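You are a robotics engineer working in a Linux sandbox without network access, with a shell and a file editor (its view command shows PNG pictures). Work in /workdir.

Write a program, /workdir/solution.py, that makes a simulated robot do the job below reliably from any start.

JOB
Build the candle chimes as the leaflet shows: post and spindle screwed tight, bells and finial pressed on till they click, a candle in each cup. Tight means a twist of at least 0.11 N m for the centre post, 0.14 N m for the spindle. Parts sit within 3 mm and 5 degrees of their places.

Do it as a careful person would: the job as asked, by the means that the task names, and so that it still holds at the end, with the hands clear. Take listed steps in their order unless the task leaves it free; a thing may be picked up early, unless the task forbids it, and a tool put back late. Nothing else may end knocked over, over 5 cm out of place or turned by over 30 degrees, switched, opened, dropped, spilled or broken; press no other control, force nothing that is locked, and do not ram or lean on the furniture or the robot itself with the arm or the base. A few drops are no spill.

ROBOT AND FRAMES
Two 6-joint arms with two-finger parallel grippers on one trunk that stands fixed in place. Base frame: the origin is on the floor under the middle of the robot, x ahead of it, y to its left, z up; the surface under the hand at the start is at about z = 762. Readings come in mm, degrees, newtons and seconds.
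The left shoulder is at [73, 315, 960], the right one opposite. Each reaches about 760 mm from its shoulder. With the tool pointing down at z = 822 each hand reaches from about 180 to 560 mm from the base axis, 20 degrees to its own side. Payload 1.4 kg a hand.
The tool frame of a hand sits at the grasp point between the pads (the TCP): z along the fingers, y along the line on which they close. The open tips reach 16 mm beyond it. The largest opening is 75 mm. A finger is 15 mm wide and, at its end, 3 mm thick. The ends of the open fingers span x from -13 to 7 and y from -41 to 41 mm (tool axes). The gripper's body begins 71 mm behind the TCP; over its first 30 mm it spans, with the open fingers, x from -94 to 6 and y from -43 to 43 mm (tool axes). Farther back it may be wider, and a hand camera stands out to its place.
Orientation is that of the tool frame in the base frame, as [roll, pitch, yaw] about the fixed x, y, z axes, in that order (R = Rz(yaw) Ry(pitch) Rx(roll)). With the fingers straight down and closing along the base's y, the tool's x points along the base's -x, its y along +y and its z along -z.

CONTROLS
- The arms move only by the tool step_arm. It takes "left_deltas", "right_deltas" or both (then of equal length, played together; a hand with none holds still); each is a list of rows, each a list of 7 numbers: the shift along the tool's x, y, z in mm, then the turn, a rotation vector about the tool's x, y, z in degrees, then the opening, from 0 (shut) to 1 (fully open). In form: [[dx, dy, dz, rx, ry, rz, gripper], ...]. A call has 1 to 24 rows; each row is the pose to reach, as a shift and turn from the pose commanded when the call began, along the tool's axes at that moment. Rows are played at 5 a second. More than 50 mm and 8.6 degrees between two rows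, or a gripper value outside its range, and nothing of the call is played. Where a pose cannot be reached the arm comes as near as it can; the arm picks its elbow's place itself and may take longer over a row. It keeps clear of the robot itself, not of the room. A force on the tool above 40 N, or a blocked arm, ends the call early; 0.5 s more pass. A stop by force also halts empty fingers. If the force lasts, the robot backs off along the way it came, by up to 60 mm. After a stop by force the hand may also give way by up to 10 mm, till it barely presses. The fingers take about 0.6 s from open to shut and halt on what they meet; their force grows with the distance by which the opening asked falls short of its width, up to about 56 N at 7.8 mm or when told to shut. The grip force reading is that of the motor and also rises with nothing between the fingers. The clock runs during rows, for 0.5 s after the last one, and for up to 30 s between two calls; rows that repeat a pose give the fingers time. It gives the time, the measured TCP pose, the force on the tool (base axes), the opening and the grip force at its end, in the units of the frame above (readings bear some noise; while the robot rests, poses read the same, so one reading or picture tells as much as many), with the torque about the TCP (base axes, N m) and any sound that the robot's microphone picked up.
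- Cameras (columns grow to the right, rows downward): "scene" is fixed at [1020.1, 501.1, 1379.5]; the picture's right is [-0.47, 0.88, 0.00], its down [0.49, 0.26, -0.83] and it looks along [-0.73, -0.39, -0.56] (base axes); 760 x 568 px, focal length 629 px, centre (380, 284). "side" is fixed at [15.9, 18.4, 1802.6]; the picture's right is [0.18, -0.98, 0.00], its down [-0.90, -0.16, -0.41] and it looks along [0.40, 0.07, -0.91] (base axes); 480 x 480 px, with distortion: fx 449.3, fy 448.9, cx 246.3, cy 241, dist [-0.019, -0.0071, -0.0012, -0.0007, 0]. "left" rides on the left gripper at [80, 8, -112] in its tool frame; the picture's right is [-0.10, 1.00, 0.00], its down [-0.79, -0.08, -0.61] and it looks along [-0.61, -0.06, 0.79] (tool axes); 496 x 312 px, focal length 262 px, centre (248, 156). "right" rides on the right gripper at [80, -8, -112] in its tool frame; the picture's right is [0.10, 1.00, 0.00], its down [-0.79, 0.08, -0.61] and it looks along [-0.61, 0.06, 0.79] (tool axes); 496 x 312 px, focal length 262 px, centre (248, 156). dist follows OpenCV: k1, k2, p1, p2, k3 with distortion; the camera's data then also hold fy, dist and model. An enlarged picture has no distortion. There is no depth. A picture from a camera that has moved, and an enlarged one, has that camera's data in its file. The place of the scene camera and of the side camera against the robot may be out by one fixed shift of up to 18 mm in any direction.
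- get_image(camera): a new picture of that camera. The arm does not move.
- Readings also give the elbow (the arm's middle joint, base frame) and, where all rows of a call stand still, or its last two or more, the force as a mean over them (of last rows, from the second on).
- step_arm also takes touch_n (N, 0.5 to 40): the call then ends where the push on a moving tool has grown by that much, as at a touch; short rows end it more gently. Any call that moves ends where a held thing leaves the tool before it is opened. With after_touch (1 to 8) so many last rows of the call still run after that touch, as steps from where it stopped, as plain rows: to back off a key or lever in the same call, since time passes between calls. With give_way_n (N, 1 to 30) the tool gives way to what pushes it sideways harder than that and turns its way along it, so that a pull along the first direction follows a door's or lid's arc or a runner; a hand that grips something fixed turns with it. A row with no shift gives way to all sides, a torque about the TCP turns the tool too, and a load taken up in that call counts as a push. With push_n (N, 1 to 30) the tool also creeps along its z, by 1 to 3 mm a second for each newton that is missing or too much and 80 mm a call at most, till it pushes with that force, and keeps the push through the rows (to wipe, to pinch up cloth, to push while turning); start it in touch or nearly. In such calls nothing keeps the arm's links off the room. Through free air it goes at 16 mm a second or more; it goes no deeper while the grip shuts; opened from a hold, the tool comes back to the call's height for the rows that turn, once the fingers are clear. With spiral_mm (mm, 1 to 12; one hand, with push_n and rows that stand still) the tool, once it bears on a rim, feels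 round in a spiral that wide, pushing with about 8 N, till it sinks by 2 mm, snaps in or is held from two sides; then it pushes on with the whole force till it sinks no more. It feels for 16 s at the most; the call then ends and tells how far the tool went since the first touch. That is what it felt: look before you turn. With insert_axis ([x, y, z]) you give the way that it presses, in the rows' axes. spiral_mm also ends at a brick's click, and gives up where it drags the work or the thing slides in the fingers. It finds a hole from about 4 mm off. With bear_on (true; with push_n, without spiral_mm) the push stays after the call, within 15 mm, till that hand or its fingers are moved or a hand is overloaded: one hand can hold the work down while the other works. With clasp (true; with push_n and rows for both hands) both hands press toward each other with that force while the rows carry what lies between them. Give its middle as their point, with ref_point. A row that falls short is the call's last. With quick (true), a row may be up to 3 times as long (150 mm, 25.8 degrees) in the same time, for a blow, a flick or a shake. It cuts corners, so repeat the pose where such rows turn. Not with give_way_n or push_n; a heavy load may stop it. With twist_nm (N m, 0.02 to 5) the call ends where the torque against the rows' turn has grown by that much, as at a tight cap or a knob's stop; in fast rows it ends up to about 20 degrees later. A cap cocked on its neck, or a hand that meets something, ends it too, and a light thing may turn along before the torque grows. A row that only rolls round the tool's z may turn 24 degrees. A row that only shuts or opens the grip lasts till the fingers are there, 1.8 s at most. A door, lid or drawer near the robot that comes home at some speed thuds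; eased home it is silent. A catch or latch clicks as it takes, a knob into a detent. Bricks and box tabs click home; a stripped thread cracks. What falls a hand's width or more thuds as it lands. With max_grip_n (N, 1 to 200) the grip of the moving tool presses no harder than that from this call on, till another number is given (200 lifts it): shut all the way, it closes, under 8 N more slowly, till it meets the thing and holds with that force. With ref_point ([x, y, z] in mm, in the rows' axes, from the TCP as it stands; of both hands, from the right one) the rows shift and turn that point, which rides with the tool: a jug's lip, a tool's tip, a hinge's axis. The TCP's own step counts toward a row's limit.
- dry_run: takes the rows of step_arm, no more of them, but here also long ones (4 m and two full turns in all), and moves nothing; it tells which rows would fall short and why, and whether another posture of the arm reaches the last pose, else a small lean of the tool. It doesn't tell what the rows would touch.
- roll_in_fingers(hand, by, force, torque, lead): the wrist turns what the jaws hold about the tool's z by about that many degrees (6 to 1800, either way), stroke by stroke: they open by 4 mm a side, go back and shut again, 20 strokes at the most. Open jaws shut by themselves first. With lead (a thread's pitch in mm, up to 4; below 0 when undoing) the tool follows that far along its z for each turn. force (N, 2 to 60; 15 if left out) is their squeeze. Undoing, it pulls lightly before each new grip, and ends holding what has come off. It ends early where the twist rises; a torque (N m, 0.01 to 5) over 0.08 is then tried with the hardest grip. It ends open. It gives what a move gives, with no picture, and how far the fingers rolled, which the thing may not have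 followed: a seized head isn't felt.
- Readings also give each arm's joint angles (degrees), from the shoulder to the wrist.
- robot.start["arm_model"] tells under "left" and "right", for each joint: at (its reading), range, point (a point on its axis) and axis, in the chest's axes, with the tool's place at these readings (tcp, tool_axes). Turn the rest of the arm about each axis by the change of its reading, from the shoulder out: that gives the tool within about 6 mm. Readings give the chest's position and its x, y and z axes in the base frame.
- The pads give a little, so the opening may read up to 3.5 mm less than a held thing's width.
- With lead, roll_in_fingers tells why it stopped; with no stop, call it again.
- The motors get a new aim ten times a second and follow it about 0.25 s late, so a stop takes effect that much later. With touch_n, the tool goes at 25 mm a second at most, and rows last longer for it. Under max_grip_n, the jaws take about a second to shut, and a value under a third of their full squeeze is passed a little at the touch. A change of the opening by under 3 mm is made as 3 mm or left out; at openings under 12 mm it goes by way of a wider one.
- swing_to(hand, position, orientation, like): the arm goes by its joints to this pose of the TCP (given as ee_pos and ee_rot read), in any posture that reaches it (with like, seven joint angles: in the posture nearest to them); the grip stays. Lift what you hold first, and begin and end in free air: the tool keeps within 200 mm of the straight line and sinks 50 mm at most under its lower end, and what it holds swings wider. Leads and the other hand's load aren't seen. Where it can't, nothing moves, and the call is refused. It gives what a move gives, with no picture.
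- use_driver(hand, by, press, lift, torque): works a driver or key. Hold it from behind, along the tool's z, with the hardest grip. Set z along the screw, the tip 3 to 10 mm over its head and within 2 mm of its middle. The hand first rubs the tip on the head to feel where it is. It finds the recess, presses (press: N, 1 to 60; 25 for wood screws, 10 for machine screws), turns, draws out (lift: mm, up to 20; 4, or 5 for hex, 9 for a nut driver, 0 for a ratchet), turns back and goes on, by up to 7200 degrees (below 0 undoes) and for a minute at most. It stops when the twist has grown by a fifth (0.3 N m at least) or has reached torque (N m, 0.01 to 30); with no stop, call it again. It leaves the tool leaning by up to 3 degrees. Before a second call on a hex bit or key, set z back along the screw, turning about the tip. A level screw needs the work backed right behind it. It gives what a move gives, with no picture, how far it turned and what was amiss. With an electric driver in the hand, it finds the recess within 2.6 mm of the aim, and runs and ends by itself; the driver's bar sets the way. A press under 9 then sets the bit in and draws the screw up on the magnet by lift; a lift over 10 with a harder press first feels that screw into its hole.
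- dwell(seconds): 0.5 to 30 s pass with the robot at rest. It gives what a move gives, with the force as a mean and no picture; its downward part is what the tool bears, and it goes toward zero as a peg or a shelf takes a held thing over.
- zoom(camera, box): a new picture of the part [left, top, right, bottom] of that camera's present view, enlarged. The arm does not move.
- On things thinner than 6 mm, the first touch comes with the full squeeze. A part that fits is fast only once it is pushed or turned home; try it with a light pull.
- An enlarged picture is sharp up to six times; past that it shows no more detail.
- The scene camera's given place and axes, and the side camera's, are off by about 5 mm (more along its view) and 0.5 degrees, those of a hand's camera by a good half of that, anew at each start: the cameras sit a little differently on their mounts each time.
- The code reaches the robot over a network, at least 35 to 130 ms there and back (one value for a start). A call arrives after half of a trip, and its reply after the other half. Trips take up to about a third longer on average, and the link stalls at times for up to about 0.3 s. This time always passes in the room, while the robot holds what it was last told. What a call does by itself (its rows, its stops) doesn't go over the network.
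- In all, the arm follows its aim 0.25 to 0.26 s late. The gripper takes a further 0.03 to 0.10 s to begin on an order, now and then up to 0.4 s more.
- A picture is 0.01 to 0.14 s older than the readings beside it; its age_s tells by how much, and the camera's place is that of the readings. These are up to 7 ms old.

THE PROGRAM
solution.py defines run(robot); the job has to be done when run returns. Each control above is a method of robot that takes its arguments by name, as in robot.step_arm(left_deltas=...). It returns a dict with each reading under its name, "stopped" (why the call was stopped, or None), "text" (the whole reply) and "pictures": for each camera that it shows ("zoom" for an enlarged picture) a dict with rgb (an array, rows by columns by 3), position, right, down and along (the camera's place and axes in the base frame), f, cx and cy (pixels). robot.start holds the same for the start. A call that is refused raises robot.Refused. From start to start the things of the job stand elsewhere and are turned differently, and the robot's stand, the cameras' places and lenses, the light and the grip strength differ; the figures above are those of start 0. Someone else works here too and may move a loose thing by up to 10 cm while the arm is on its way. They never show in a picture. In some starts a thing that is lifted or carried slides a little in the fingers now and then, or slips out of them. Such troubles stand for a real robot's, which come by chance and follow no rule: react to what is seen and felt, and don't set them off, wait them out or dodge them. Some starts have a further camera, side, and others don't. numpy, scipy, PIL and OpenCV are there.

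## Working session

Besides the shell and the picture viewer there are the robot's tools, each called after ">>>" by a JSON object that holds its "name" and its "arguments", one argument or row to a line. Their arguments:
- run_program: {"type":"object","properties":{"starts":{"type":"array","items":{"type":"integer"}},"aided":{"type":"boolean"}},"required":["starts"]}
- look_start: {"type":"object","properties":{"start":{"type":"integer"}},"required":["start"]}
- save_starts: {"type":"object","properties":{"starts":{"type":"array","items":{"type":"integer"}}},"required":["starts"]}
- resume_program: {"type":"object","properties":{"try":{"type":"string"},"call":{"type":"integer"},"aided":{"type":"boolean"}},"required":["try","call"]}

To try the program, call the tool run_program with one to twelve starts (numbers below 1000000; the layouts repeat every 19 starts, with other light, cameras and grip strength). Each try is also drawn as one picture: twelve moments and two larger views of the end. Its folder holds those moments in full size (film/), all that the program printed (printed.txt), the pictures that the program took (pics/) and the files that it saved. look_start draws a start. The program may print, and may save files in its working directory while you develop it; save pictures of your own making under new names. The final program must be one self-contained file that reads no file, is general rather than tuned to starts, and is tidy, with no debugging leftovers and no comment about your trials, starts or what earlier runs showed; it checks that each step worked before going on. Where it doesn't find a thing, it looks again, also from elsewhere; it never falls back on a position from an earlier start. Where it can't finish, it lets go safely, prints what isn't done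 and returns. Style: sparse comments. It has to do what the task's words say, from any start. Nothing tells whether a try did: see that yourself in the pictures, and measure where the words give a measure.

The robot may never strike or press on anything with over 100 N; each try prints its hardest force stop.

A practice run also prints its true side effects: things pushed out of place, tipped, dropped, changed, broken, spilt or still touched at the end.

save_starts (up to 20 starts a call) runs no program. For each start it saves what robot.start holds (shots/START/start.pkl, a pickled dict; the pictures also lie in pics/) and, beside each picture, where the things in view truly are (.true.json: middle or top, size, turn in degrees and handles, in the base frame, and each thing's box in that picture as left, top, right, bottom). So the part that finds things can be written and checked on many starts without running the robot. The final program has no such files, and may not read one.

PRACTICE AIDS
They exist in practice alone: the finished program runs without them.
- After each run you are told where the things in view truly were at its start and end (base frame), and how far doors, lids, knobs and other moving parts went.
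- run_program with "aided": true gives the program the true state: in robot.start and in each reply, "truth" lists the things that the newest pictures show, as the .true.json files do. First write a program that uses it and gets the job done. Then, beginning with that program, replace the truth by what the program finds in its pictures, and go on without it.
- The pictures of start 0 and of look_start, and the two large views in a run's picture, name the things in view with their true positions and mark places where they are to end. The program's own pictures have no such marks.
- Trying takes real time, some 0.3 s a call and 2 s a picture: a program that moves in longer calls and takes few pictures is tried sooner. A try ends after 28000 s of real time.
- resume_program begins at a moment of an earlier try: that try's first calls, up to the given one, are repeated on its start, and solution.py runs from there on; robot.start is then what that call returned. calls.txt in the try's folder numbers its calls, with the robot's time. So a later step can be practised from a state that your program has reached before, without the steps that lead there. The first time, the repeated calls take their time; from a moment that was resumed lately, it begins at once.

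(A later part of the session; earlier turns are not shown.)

```bash
cd /workdir && ls && wc -l src/*.py && cat mk.sh && cat src/geom.py src/shape.py src/parts.py
```

```text
cks
dev.py
exp
fing.npy
mk.sh
order.txt
par.json
pics
runs
shots
solution.py
src
src_old
src_v2
src_v3
start0
tools
   180 src/arm.py
   109 src/belief.py
   306 src/cell.py
   306 src/find.py
    98 src/geom.py
   339 src/handle.py
   369 src/job.py
    69 src/parts.py
   139 src/shape.py
   202 src/sight.py
  2117 total
#!/bin/bash
# usage: mk.sh [extra files...]  builds solution.py
cd /workdir; : > solution.py
for f in $(cat order.txt); do [ -f src/$f.py ] && { cat src/$f.py; printf '\n\n'; } >> solution.py; done
for f in "$@"; do cat $f >> solution.py; printf '\n\n' >> solution.py; done
python3 - <<'P'
s=open('/workdir/solution.py').read().rstrip()+'\n'; open('/workdir/solution.py','w').write(s); compile(s,'s','exec')
P
import collections
import contextlib
import copy
import itertools
import re

import numpy as np
import cv2
from scipy.ndimage import maximum_filter1d
from scipy.spatial import ConvexHull
from scipy.spatial.transform import Rotation

TABLE = 762.0
UP = np.array([0.0, 0.0, 1.0])


def unit(v):
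    v = np.asarray(v, float)
    return v / max(np.linalg.norm(v), 1e-12)


def rot(vector):
    return cv2.Rodrigues(np.asarray(vector, float).reshape(3))[0]


def rotvec(R):
    return Rotation.from_matrix(R).as_rotvec()


def yaw_rot(degrees):
    return rot(UP * np.radians(degrees))


def skew(v):
    return np.array([[0, -v[2], v[1]], [v[2], 0, -v[0]], [-v[1], v[0], 0]])


def angle_about(axis, a, b):
    return np.arctan2(np.cross(a, b) @ axis, a @ b - (a @ axis) * (b @ axis))


def pose(p=(0, 0, 0), R=None):
    T = np.eye(4)
    T[:3, 3] = p
    if R is not None:
        T[:3, :3] = R
    return T


def inv(T):
    return pose(-T[:3, :3].T @ T[:3, 3], T[:3, :3].T)


def apply(T, points):
    return np.asarray(points, float) @ T[:3, :3].T + T[:3, 3]


def shifted(T, v):
    return pose(T[:3, 3] + v, T[:3, :3])


def wrap(a, period=360.0):
    return (a + period / 2) % period - period / 2


def heading(v):
    return float(np.degrees(np.arctan2(v[1], v[0])))


def level(degrees):
    return np.array([np.cos(np.radians(degrees)), np.sin(np.radians(degrees)), 0.0])


def tool_rot(yaw, pitch=0.0):
    """Fingers down with the camera behind them, leaned by pitch toward the heading yaw."""
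    return yaw_rot(yaw) @ rot([0, -np.radians(pitch), 0]) @ np.diag([-1.0, 1.0, -1.0])


def gap(A, B):
    """The distance (mm) and the angle (degrees) between two poses."""
    return np.linalg.norm(A[:3, 3] - B[:3, 3]), np.degrees(np.linalg.norm(rotvec(A[:3, :3].T @ B[:3, :3])))


def blend(A, B, t):
    return pose(A[:3, 3] + t * (B[:3, 3] - A[:3, 3]), rot(t * rotvec(B[:3, :3] @ A[:3, :3].T)) @ A[:3, :3])


def turned_about(T, point, vector):
    R = rot(vector)
    return pose(point - R @ point, R) @ T


def tilt(T):
    return float(np.degrees(np.arccos(np.clip(T[2, 2], -1, 1))))


def spun(T, yaws):
    return [T @ pose(R=yaw_rot(yaw)) for yaw in yaws]
BRASS, WAX, STEEL, DARK, WOOD, PAPER = range(6)


class Shape:
    """A rigid union of turned and flat-sided solids, with the edges that they show."""

    def __init__(self, grain=5.0):
        self.grain = grain
        self.cloud = np.zeros((0, 3))
        self.cones = np.zeros((0, 7))
        self.rings = np.zeros((0, 11))
        self.lines = np.zeros((0, 14))
        self.hulls = []
        self.corners = np.zeros((0, 3))

    def turned(self, profile, stuff, at=(0.0, 0.0), drawn=True):
        """The profile (r, z) runs from the bottom outward and up; where it runs down it is a bore."""
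        p = np.array(profile, float)
        d = np.diff(p, axis=0)
        normal = np.c_[d[:, 1], -d[:, 0]] / np.linalg.norm(d, axis=1)[:, None]
        for a, b in zip(p[:-1], p[1:]):
            if b[1] > a[1]:
                self.cones = np.vstack([self.cones, [*at, a[1], b[1], a[0], b[0], stuff + (0 if drawn else 0.25)]])
        for i in range(1, len(p) - 1 if drawn else 0):
            sharp = normal[i - 1] @ normal[i] < 0.86
            sunk = 7.0 if d[i - 1, 1] < 0 else 0.0
            self.rings = np.vstack([self.rings, [*at, p[i, 1], p[i, 0], *normal[i - 1], *normal[i], sharp, sunk, stuff]])
        for a, b in zip(p[:-1], p[1:]):
            for r, z in np.linspace(a, b, int(np.linalg.norm(b - a) / self.grain) + 2):
                around = np.linspace(0, 360, int(2 * np.pi * r / self.grain) + 3, endpoint=False)
                self.scatter([level(t) * r + [*at, z] for t in around])
        ring = np.array([level(a) for a in range(0, 360, 30)])
        self.corners = np.vstack([self.corners] + [ring * r + [*at, z] for r, z in p])
        return self

    def convex(self, points, stuff, drawn=True):
        hull = ConvexHull(points)
        eq, pts = hull.equations, hull.points
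        bounds = np.vstack([np.c_[np.eye(3), -pts.max(0)], np.c_[-np.eye(3), pts.min(0)]])
        self.hulls.append((np.unique(np.round(np.vstack([eq, bounds]), 4), axis=0), stuff))
        self.corners = np.vstack([self.corners, pts[hull.vertices]])
        for triangle in pts[hull.simplices]:
            n = int(np.ptp(triangle, axis=0).max() / self.grain * 1.3) + 1
            self.scatter(np.array([(i, j, n - i - j) for i in range(n + 1) for j in range(n + 1 - i)]) @ triangle / n)
        for i, others in enumerate(hull.neighbors if drawn else []):
            for j in others:
                bend = eq[i, :3] @ eq[j, :3]
                if j > i and bend < 0.9995:
                    a, b = np.intersect1d(hull.simplices[i], hull.simplices[j])
                    self.lines = np.vstack([self.lines, [*pts[a], *pts[b], *eq[i, :3], *eq[j, :3], bend < 0.6, stuff]])
        return self

    def scatter(self, points):
        cloud = np.vstack([self.cloud, points])
        self.cloud = cloud[np.unique(np.round(cloud / self.grain * 1.2), axis=0, return_index=True)[1]]

    def distance(self, points):
        """A lower bound of the distance from the flat-sided solids to the nearest point."""
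        low, high = self.corners.min(0), self.corners.max(0)
        points = points[np.all((points > low - 45) & (points < high + 45), axis=1)]
        if not len(points):
            return 45.0
        return min(45.0, *((points @ planes[:, :3].T + planes[:, 3]).max(1).min() for planes, _ in self.hulls))

    def box(self, low, high, stuff, drawn=True):
        return self.convex(list(itertools.product(*zip(low, high))), stuff, drawn)

    def edges(self, eye, step):
        """Rows of point, direction, outward normal (zero on a crease), depth to skip and stuff."""
        out = [np.zeros((0, 11))]
        if len(self.rings):
            count = np.clip(np.round(self.rings[:, 3] * 2 * np.pi / step), 6, 240).astype(int)
            g, t = spread(self.rings, count)
            radial = np.c_[np.cos(2 * np.pi * t), np.sin(2 * np.pi * t), 0 * t]
            p = g[:, :3] + radial * g[:, 3:4]
            n1, n2 = (radial * g[:, k:k + 1] + UP * g[:, k + 1:k + 2] for k in (4, 6))
            out.append(seen_edges(eye, p, np.cross(UP, radial), n1, n2, g[:, 8], g[:, 9], g[:, 10]))
        if len(self.lines):
            length = np.linalg.norm(self.lines[:, 3:6] - self.lines[:, :3], axis=1)
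            g, t = spread(self.lines, np.clip(np.round(length / step), 0, 60).astype(int))
            d = g[:, 3:6] - g[:, :3]
            out.append(seen_edges(eye, g[:, :3] + d * t[:, None], d, g[:, 6:9], g[:, 9:12], g[:, 12], 0 * t, g[:, 13]))
        c = self.cones[self.cones[:, 6] % 1 == 0]
        if len(c):
            slope = (c[:, 5] - c[:, 4]) / (c[:, 3] - c[:, 2])
            away = eye[:2] - c[:, :2]
            cos = (c[:, 4] + slope * (eye[2] - c[:, 2])) / np.maximum(np.hypot(*away.T), 1e-6)
            count = np.round(np.hypot(c[:, 3] - c[:, 2], c[:, 5] - c[:, 4]) / step).clip(1, 60).astype(int)
            for side in (1, -1):
                angle = np.arctan2(away[:, 1], away[:, 0]) + side * np.arccos(cos.clip(-1, 1))
                g, t = spread(np.c_[c, slope, angle], count * (np.abs(cos) < 1))
                radial = np.c_[np.cos(g[:, 8]), np.sin(g[:, 8]), 0 * t]
                d = radial * (g[:, 5:6] - g[:, 4:5]) + UP * (g[:, 3:4] - g[:, 2:3])
                p = g[:, :3] + radial * g[:, 4:5] + d * t[:, None]
                out.append(np.c_[p, d, radial - UP * g[:, 7:8], 0 * t, g[:, 6]])
        return np.vstack(out)

    def hits(self, a, b, shrink=0.15):
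        """Which kinds of stuff (as bits) each segment from a to b passes through."""
        bits = np.zeros(len(a), int)
        d = b - a
        middle = (self.corners.min(0) + self.corners.max(0)) / 2
        reach = np.linalg.norm(self.corners - middle, axis=1).max() + abs(shrink)
        t = (((middle - a) * d).sum(1) / (d * d).sum(1)).clip(0, 1)
        near = np.flatnonzero(np.linalg.norm(a + d * t[:, None] - middle, axis=1) < reach)
        if not len(near):
            return bits
        a, d = a[near], d[near]
        if len(self.cones):
            c = self.cones.T[:, None, :]
            x, y, z, dx, dy = a[:, :1] - c[0], a[:, 1:2] - c[1], a[:, 2:], d[:, :1], d[:, 1:2]
            dz = np.where(np.abs(d[:, 2:]) < 1e-6, 1e-6, d[:, 2:])
            t0, t1 = (c[2] + 0.02 - z) / dz, (c[3] - 0.02 - z) / dz
            t0, t1 = np.maximum(np.minimum(t0, t1), 0), np.minimum(np.maximum(t0, t1), 1)
            slope = (c[5] - c[4]) / (c[3] - c[2])
            r, dr = c[4] - shrink + slope * (z - c[2]), slope * dz
            qa, qb, qc = dx * dx + dy * dy - dr * dr, x * dx + y * dy - r * dr, x * x + y * y - r * r
            inside = np.zeros(t0.shape, bool)
            for t in (t0, t1, np.clip(-qb / np.where(np.abs(qa) < 1e-9, 1e-9, qa), t0, t1)):
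                inside |= (qa * t + 2 * qb) * t + qc < 0
            bits[near] |= np.bitwise_or.reduce((inside & (t1 > t0)) << c[6].astype(int), axis=1)
        for planes, stuff in self.hulls:
            gap, rate = a @ planes[:, :3].T + planes[:, 3] + shrink, d @ planes[:, :3].T
            t = -gap / np.where(np.abs(rate) < 1e-9, 1e-9, rate)
            enter = np.where(rate <= -1e-9, t, 0).max(1).clip(0, None)
            leave = np.where(rate > -1e-9, t, 1).min(1).clip(None, 1)
            bits[near] |= (leave > enter) << stuff
        return bits


def spread(rows, count):
    index = np.repeat(np.arange(len(rows)), count)
    return rows[index], (np.arange(len(index)) - (np.cumsum(count) - count)[index] + 0.5) / count[index]


def seen_edges(eye, p, d, n1, n2, sharp, sunk, stuff):
    f1, f2 = ((n * (eye - p)).sum(1) > 0 for n in (n1, n2))
    rim = f1 != f2
    return np.c_[p, d, (n1 + n2) * rim[:, None], sunk, stuff][rim | (f1 & f2 & (sharp > 0))]
CUP_RADIUS, PEG_RADIUS, STRIKER_RADIUS = 55.4, 58.2, 35.0
PAD = np.array([-1.5, 0.0, 7.5])
STAND = np.array([[-80.0, -440.0, 780.0], [146.0, 440.0, 858.0]])


def octagon(corner, z):
    return [level(22.5 + 45 * k) * corner + UP * z for k in range(8)]


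def make_shapes():
    """Each part stands on z = 0 with its axis along z."""
    base = Shape(7).turned([(0, 1.5), (78, 1.5), (78, 7.3), (74, 9.3), (18, 9.3), (12, 21.6), (2.9, 21.6), (2.9, 32.2),
                            (2, 33.2), (0, 33.2)], BRASS).turned([(66, 0), (66, 1.5)], DARK, drawn=False)
    for k in range(4):
        base.turned([(12, 9.3), (10.4, 9.3), (10.4, 27.5), (8.6, 27.5), (6.8, 25.3), (6.8, 9.3)], BRASS,
                    level(45 + 90 * k)[:2] * CUP_RADIUS)
    post = Shape().turned([(0, 0), (12, 0), (12, 3), (8, 14), (5.8, 14), (5.8, 68.4)], BRASS)
    post.convex(octagon(6.2, 67.4) + octagon(10.6, 71.4) + octagon(10.6, 95) + octagon(6.4, 101.2), BRASS)
    post.turned([(6, 101.2), (8, 115.2), (2.9, 115.2), (2.9, 136), (2, 137), (0, 137)], BRASS)
    arm = Shape(4).turned([(0, 0), (9, 0), (9, 11.8), (3.4, 11.8), (3.4, 0)], BRASS)
    for s in (1, -1):
        arm.box((s * 8.4, -6.6, 0), (s * 66, 6.6, 3.7), BRASS)
        arm.turned([(6, 3.7), (4.3, 3.7), (4.3, 16), (2.3, 16), (2.3, 24.4), (1.3, 26.4), (0, 26.4)], BRASS,
                   (s * PEG_RADIUS, 0))
    wheel = Shape().turned([(0, 50), (8, 50), (8, 78.2), (2.5, 78.2), (2.5, 87), (1.3, 89), (0, 89)], BRASS)
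    vane = np.array([(x, s * y, z) for x, y in ((7, 1.5), (54.5, 16.2), (62.2, 15.2), (64.2, 11.2))
                     for s in (1, -1) for z in (-0.5, 0.5)]) @ rot([np.radians(25), 0, 0]).T
    for k in range(9):
        wheel.convex(vane @ yaw_rot(40 * k).T + UP * 52, BRASS)
    for k in range(3):
        wheel.turned([(0, 0), (2, 0), (3.6, 3), (3.6, 5.5), (1, 9), (1, 51)], BRASS, level(120 * k)[:2] * STRIKER_RADIUS)
    spindle = Shape(4).convex(octagon(11.3, 0) + octagon(11.3, 16), BRASS).turned([(9.9, 16), (2.5, 21)], BRASS)
    spindle.turned([(2, 21), (2, 75.8), (0.3, 80)], STEEL)
    finial = Shape(4).turned([(0, 0), (8, 0), (8, 12.2), (9.5, 18.2), (8.6, 24), (6.3, 30), (3.5, 36), (0.3, 41.8)], BRASS)
    bell = Shape().turned([(0, 0), (17, 0), (16.2, 4), (13.6, 9), (11.2, 13), (7, 15.8), (7, 27), (4, 30), (0, 30)], STEEL)
    candle = Shape().turned([(0, 0), (5.6, 0), (6.1, 20), (6.1, 89.5), (4.5, 96.5), (1.5, 100), (0, 100)], WAX)
    candle.scatter([UP * 107])
    rack = Shape(9).box((-95, -23.5, 0), (95, 23.5, 26), WOOD)
    leaflet = Shape(20).convex([(x, y, z) for x in (-210, 210) for y, z in ((-96, 0), (-93, 0), (54, 265), (57, 264))], PAPER)
    leaflet.convex([(x, y, z) for x in (-200, 200) for y, z in ((-90, 0), (96, 0), (10, 175))], PAPER, drawn=False)
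    return dict(base=base, post=post, arm=arm, wheel=wheel, spindle=spindle, finial=finial, bell=bell, candle=candle,
                rack=rack, leaflet=leaflet)


def make_finger(side):
    """Sections along z: front x, back x, inner y, outer y at the front and at the back."""
    sections = [[(front, side * inner, z), (front, side * t1, z), (back, side * inner, z), (back, side * t2, z)]
                for z, front, back, inner, t1, t2 in ((14.3, 5.9, -6.7, 0, 2.5, 2.6), (-13.4, 6.9, -29.4, 0, 6.6, 9),
                                                      (-37, 7, -57, 0, 16.5, 17), (-47, 7, -101, 0, 20.7, 21),
                                                      (-64, 7, -101, 0, 26, 22))]
    finger = Shape(9)
    for k in range(4):
        finger.convex(sections[k] + sections[k + 1], DARK, drawn=k < 2)
    finger.lines = finger.lines[~np.isclose(finger.lines[:, 2], finger.lines[:, 5]) | (finger.lines[:, 2] > 0)]
    finger.lines[:, 12] = 0
    return finger


def make_palm(camera_y):
    palm = Shape(16).box((-94, -52, -90), (7, 52, -65), DARK, False).box((-78, -34, -200), (-12, 34, -90), DARK, False)
    return palm.box((-12, -8, -134), (80, 8, -116), DARK, False).box(
        (72, camera_y - 16, -142), (104, camera_y + 16, -104), DARK, False)


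def make_link(a, b, across, width):
    along = unit(b - a)
    ends = (a - along * width, b + along * width)
    return Shape(22).convex([p + (across * s + np.cross(along, across) * t) * width
                             for p in ends for s in (1, -1) for t in (1, -1)], DARK, False)
```

```bash
cd /workdir && cat src/belief.py src/sight.py
```

```text
class Node:
    """A pose relative to its parent. Its six errors are a shift (mm) and a turn (rad) in the parent's axes."""

    def __init__(self, T, parent=None, shape=None, name=""):
        self.T, self.parent, self.shape, self.name, self.slot = T.copy(), parent, shape, name, None

    def world(self):
        return self.T if self.parent is None else self.parent.world() @ self.T

    def chain(self):
        return [self] + ([] if self.parent is None else self.parent.chain())

    def middle(self):
        return apply(self.world(), (self.shape.corners.min(0) + self.shape.corners.max(0)) / 2)

    def nudge(self, x):
        self.T = pose(self.T[:3, 3] + x[:3], rot(x[3:]) @ self.T[:3, :3])

    def twists(self):
        """How each error moves the node: velocity at the origin and turn, in base axes."""
        R = np.eye(3) if self.parent is None else self.parent.world()[:3, :3]
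        return np.block([[R, skew(self.world()[:3, 3]) @ R], [0 * R, R]])


def doubt(shift, turn):
    return np.diag(np.r_[np.ones(3) * shift, np.radians(np.ones(3) * turn)] ** 2)


def at_frame(T):
    """Turns a twist in base axes into the shift and turn of the frame T, in its own axes."""
    R = T[:3, :3].T
    return np.block([[R, -R @ skew(T[:3, 3])], [0 * R, R]])


class Belief:
    """One Gaussian over the poses of the cameras, the arms and the parts."""

    def __init__(self):
        self.nodes, self.P = [], np.zeros((0, 0))

    def add(self, node, cov):
        node.slot = slice(len(self.P), len(self.P) + 6)
        self.nodes.append(node)
        self.P = np.pad(self.P, (0, 6))
        self.P[node.slot, node.slot] = cov
        return node

    def save(self):
        return self.P.copy(), [dict(vars(n)) for n in self.nodes]

    def restore(self, saved):
        self.P = saved[0].copy()
        for node, state in zip(self.nodes, saved[1]):
            vars(node).update(state)

    def relative(self, a, b=None):
        """How all errors move a against b."""
        M = np.zeros((6, len(self.P)))
        for end, sign in ((a, 1), (b, -1)):
            for node in end.chain() if end else []:
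                if node.slot is not None:
                    M[:, node.slot] += sign * node.twists()
        return M

    def spread(self, a, b, T):
        M = at_frame(T) @ self.relative(a, b)
        return M @ self.P @ M.T

    def shift(self, x):
        for node in self.nodes:
            if x[node.slot].any():
                node.nudge(x[node.slot])

    def measure(self, M, error, sigma):
        K = self.P @ M.T @ np.linalg.inv(M @ self.P @ M.T + np.diag(np.square(sigma)))
        self.shift(K @ error)
        self.P = self.P - K @ M @ self.P
        self.P = (self.P + self.P.T) / 2

    def loosen(self, node, cov, T=None):
        """Add doubt, given at the frame T (the node's own if left out)."""
        A = np.linalg.inv(at_frame(node.world() if T is None else T) @ node.twists())
        self.P[node.slot, node.slot] += A @ cov @ A.T

    def fade(self, node, keep, cov):
        self.P[node.slot] *= keep
        self.P[:, node.slot] *= keep
        self.P[node.slot, node.slot] += (1 - keep ** 2) * cov

    def put(self, node, T, cov, parent=None):
        node.T, node.parent = T.copy(), parent
        self.fade(node, 0.0, cov)

    def hand_over(self, node, parent):
        M, T = self.relative(node, parent), node.world()
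        node.T, node.parent = T if parent is None else inv(parent.world()) @ T, parent
        F = np.eye(len(self.P))
        F[node.slot] = np.linalg.solve(node.twists(), M)
        self.P = F @ self.P @ F.T

    def tie(self, node, other, T, sigma):
        """Take it as measured that the node is at T in the other's frame, in those of T's axes that have a sigma."""
        sigma = np.array(sigma, float) * np.r_[1, 1, 1, np.radians([1, 1, 1])]
        aim = T if other is None else other.world() @ T
        off = inv(aim) @ node.world()
        rows = np.isfinite(sigma)
        error = -np.r_[off[:3, 3], rotvec(off[:3, :3])]
        frame = pose(node.world()[:3, 3], aim[:3, :3])
        self.measure((at_frame(frame) @ self.relative(node, other))[rows], error[rows], sigma[rows])
def tints(rgb):
    """How much each pixel looks like brass, like wax, and dark."""
    r, g, b = np.moveaxis(rgb.astype(np.float32), -1, 0)
    top = np.maximum(np.maximum(r, g), b)
    return np.stack([(np.minimum(r, g) - b) / (top + 25), (r - 1.25 * g + 0.25 * b) / (top + 25) * 0.6,
                     -np.log(top + 20) * 0.35], -1)


class View:
    """A picture, tied to the node of its camera (axes: right, down, along)."""

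    def __init__(self, picture, camera):
        self.camera, self.rgb = camera, np.asarray(picture["rgb"])
        self.f, self.centre = float(picture["f"]), np.array([picture["cx"], picture["cy"]]) - 0.5
        self.size = np.array(self.rgb.shape[1::-1])
        soft = cv2.GaussianBlur(self.rgb.astype(np.float32), (0, 0), 0.7)
        self.colour = np.sqrt(soft + 8) * 8
        self.tint = tints(soft)

    def pixels(self, points):
        p = apply(inv(self.camera.world()), points)
        return p[..., :2] / np.maximum(p[..., 2:], 1.0) * self.f + self.centre, p[..., 2]

    def ray(self, uv):
        d = (np.asarray(uv, float) - self.centre) / self.f
        return np.concatenate([d, np.ones_like(d[..., :1])], -1) @ self.camera.world()[:3, :3].T

    def eye(self):
        return self.camera.world()[:3, 3]

    def at_height(self, uv, z):
        d = self.ray(uv)
        return self.eye() + d * (z - self.eye()[2]) / np.minimum(d[..., 2:], -1e-6)

    def inside(self, uv, margin=0):
        return np.all((uv >= margin) & (uv <= self.size - 1 - margin), axis=-1)


def blocked(bodies, a, b, shrink=0.15):
    bits = np.zeros(len(a), int)
    for body in bodies:
        T = inv(body.world())
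        bits |= body.shape.hits(apply(T, a), apply(T, b), shrink)
    return bits


class Trace:
    """The visible edge points of one body in one view, and the picture's edges across them."""

    def __init__(self, view, body, bodies, spacing=5.0, most=420):
        self.view, self.body = view, body
        T, eye = body.world(), view.eye()
        self.scale = view.f / max(np.linalg.norm(apply(T, body.shape.corners.mean(0)) - eye), 40.0)
        rows = body.shape.edges(apply(inv(T), eye), max(spacing / self.scale, 0.8))
        uv, depth = view.pixels(apply(T, rows[:, :3]))
        rows = rows[view.inside(uv, 3) & (depth > 30)]
        rows = rows[np.linspace(0, len(rows) - 1, min(len(rows), 3 * most)).astype(int)]
        p = apply(T, rows[:, :3])
        back = (eye - p) / np.linalg.norm(eye - p, axis=1)[:, None]
        across = np.cross(back, rows[:, 3:6] @ T[:3, :3].T)
        steep = np.linalg.norm(across, axis=1)
        across /= np.maximum(steep, 1e-9)[:, None]
        outward = ((rows[:, 6:9] @ T[:3, :3].T) * across).sum(1)
        across *= np.where(outward < 0, -1, 1)[:, None]
        keep = steep > 0.15 * np.linalg.norm(rows[:, 3:6], axis=1)
        keep &= blocked(bodies, p + back * (0.8 + rows[:, 9:10]), eye - back * 24) == 0
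        keep = np.flatnonzero(keep)
        keep = keep[np.linspace(0, len(keep) - 1, min(len(keep), most)).astype(int)]
        rows, p, back, across = rows[keep], p[keep], back[keep], across[keep]
        self.local, self.stuff = rows[:, :3], rows[:, 10].astype(int)
        beside = p + across * max(0.7, 3.0 / self.scale)
        behind = blocked(bodies, beside - back * 400, beside + back * 25)
        self.outer = np.any(rows[:, 6:9] != 0, axis=1) & ((behind >> self.stuff) & 1 == 0)
        self.uv = view.pixels(p)[0]
        along = view.pixels(p + np.cross(across, back) * 0.2)[0] - self.uv
        normal = along[:, ::-1] * [1, -1] / np.maximum(np.linalg.norm(along, axis=1), 1e-9)[:, None]
        flip = (normal * (view.pixels(p + across * 0.2)[0] - self.uv)).sum(1) < 0
        self.normal = np.where(flip[:, None], -normal, normal)

    def scan(self, reach):
        """The strength of an edge of the expected kind at each offset along each normal."""
        steps = np.arange(-reach - 5, reach + 6, dtype=np.float32)
        side = self.normal[:, ::-1] * [1, -1]
        colour = tint = 0
        for s in (-1.3, 0.0, 1.3):
            at = ((self.uv + s * side)[:, None] + steps[None, :, None] * self.normal[:, None]).astype(np.float32)
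            colour = colour + cv2.remap(self.view.colour, at, None, cv2.INTER_LINEAR, None, cv2.BORDER_REPLICATE) / 3
            tint = tint + cv2.remap(self.view.tint, at, None, cv2.INTER_LINEAR, None, cv2.BORDER_REPLICATE) / 3
        jump = np.linalg.norm(colour[:, 6:-4] - colour[:, 4:-6], axis=2)
        channel = np.select([self.stuff == WAX, self.stuff == DARK], [1, 2], 0)
        tint = np.take_along_axis(tint, channel[:, None, None], 2)[..., 0]
        drop = (tint[:, 1:-9] + tint[:, 3:-7] - tint[:, 7:-3] - tint[:, 9:-1]) / 2
        tinted = self.outer & (self.stuff != STEEL) & (self.stuff != PAPER)
        kind = np.where(tinted[:, None], 0.15 + 0.85 * np.clip(drop / 0.13, -0.15, 1), 0.6)
        return jump, kind * jump / (jump + 7.0)

    def match(self, reach, count=4):
        jump, strength = self.scan(reach)
        left, mid, right = jump[:, :-2], jump[:, 1:-1], jump[:, 2:]
        peak = np.where((mid >= left) & (mid > right) & (mid > 2.2), strength[:, 1:-1], 0)
        steps = np.arange(1 - reach, reach)
        order = np.argsort(-peak * (1 - 0.5 * np.abs(steps) / reach), axis=1)[:, :count]
        fine = 0.5 * (left - right) / np.minimum(left - 2 * mid + right, -1e-6)
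        self.found = steps[order] + np.take_along_axis(fine, order, 1).clip(-0.5, 0.5)
        self.strength = np.take_along_axis(peak, order, 1)

    def offsets(self):
        uv = self.view.pixels(apply(self.body.world(), self.local))[0]
        return self.found - ((uv - self.uv) * self.normal).sum(1)[:, None]

    def pull(self, sigma):
        gap = self.offsets()
        w = self.strength * np.exp(-0.5 * (gap / sigma) ** 2)
        sharp = w * self.strength
        return (sharp * gap).sum(1) / (sharp.sum(1) + 1e-9), w.sum(1) / (w.sum(1) + 0.12) * self.strength.max(1)

    def rates(self):
        """How the offsets change with a twist of the body."""
        p = apply(self.body.world(), self.local)
        C = self.view.camera.world()
        c = apply(inv(C), p)
        g = np.c_[self.normal, -(self.normal * c[:, :2]).sum(1) / c[:, 2]] * (self.view.f / c[:, 2:])
        rate = g @ C[:3, :3].T
        return np.c_[rate, np.cross(p, rate)]

    def agreement(self):
        """For each point, how well the picture bears it out (0 to 1)."""
        tolerance = max(1.1, 0.35 * self.scale)
        best = np.where(self.outer & (self.stuff != STEEL) & (self.stuff != PAPER), 0.55, 0.25)
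        return (np.exp(-0.5 * (self.offsets() / tolerance) ** 2) * np.minimum(self.strength / best[:, None], 1)).max(1)

    def support(self):
        w = np.where(self.outer, 1.0, 0.35)
        return float(self.agreement() @ w / w.sum())

    def evidence(self, sigma_mm):
        """Normal equations for the body's twist, allowing for blurred edges and a model that is slightly off."""
        sigma = max(1.0, sigma_mm * self.scale)
        offset, w = self.pull(sigma)
        w = w * min(1.0, 60 / len(w)) / (0.5 * sigma + 0.4) ** 2
        J = np.c_[self.rates(), self.outer]
        H, g = J.T @ (J * w[:, None]), J.T @ (w * offset)
        size = np.ptp(self.local, axis=0).max() + 5
        A = np.linalg.inv(at_frame(pose(apply(self.body.world(), self.local.mean(0)))))
        slack = np.zeros((7, 7))
        slack[:6, :6], slack[6, 6] = A @ doubt(0.15, 18 / size) @ A.T, 0.3 + (0.15 * self.scale) ** 2
        K = np.linalg.inv(np.eye(7) + H @ slack)
        return (K @ H)[:6, :6], (K @ g)[:6]


def slide(belief, trace, cov):
    """Search for the shift in the picture that lays the edges best, and take it as a rough measurement."""
    view, body = trace.view, trace.body
    reach = int(np.clip(3.2 * np.sqrt(np.linalg.eigvalsh(cov)[1]), 6, 150))
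    stride = max(1, reach // 24)
    grid = np.arange(-(reach // stride), reach // stride + 1) * stride
    shifts = np.stack(np.meshgrid(grid, grid), -1).reshape(-1, 2)
    span = int(reach * 1.42) + 1
    strength = maximum_filter1d(trace.scan(span)[1], 2 * max(stride, int(0.5 * trace.scale)) + 1, axis=1)
    w = np.where(trace.outer, 1.0, 0.35)
    score = strength[np.arange(len(w))[None], np.round(shifts @ trace.normal.T).astype(int) + span] @ w / w.sum()
    score -= 0.008 * ((shifts @ np.linalg.inv(cov + np.eye(2) * 4)) * shifts).sum(1)
    belief.measure(pixel_rates(belief, view, body, trace.local.mean(0)), shifts[score.argmax()],
                   np.full(2, stride + 0.8 * trace.scale))


def pixel_rates(belief, view, body, local):
    p, C = apply(body.world(), local), view.camera.world()
    x, y, z = apply(inv(C), p)
    rate = np.array([[1, 0, -x / z], [0, 1, -y / z]]) * view.f / z @ C[:3, :3].T
    return np.c_[rate, np.cross(p, rate)] @ belief.relative(body, view.camera)


def register(belief, view, body, bodies):
    """Fit a body to a picture and update the belief. Gives the last trace, or None if too little is in view."""
    trace = Trace(view, body, bodies, most=220)
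    if len(trace.uv) < 14:
        return None
    M = pixel_rates(belief, view, body, trace.local.mean(0))
    cov = M @ belief.P @ M.T
    if np.trace(cov) > (1.2 * trace.scale) ** 2:
        slide(belief, trace, cov)
    J = trace.rates() @ belief.relative(body, view.camera)
    reach = np.sqrt(np.percentile(((J @ belief.P) * J).sum(1), 90)) / trace.scale
    x = np.zeros(len(belief.P))
    for sigma in [s for s in (6.0, 3.5, 2.0, 1.2) if s < 1.5 * reach] + [0.7, 0.4, 0.25]:
        trace = Trace(view, body, bodies)
        if len(trace.uv) < 10:
            return None
        trace.match(int(np.clip(2.8 * sigma * trace.scale, 5, 70)))
        M = belief.relative(body, view.camera)
        PM = belief.P @ M.T
        for _ in range(3):
            H, g = trace.evidence(sigma)
            gain = PM @ np.linalg.inv(np.eye(6) + H @ M @ PM)
            step = gain @ (g + H @ M @ x) - x
            belief.shift(step)
            x += step
    belief.P = belief.P - gain @ H @ PM.T
    belief.P = (belief.P + belief.P.T) / 2
    trace.surprise = float(np.sqrt(max(0.0, M @ x @ np.linalg.solve(M @ PM + np.eye(6) * 1e-12, M @ x))))
    return trace
```

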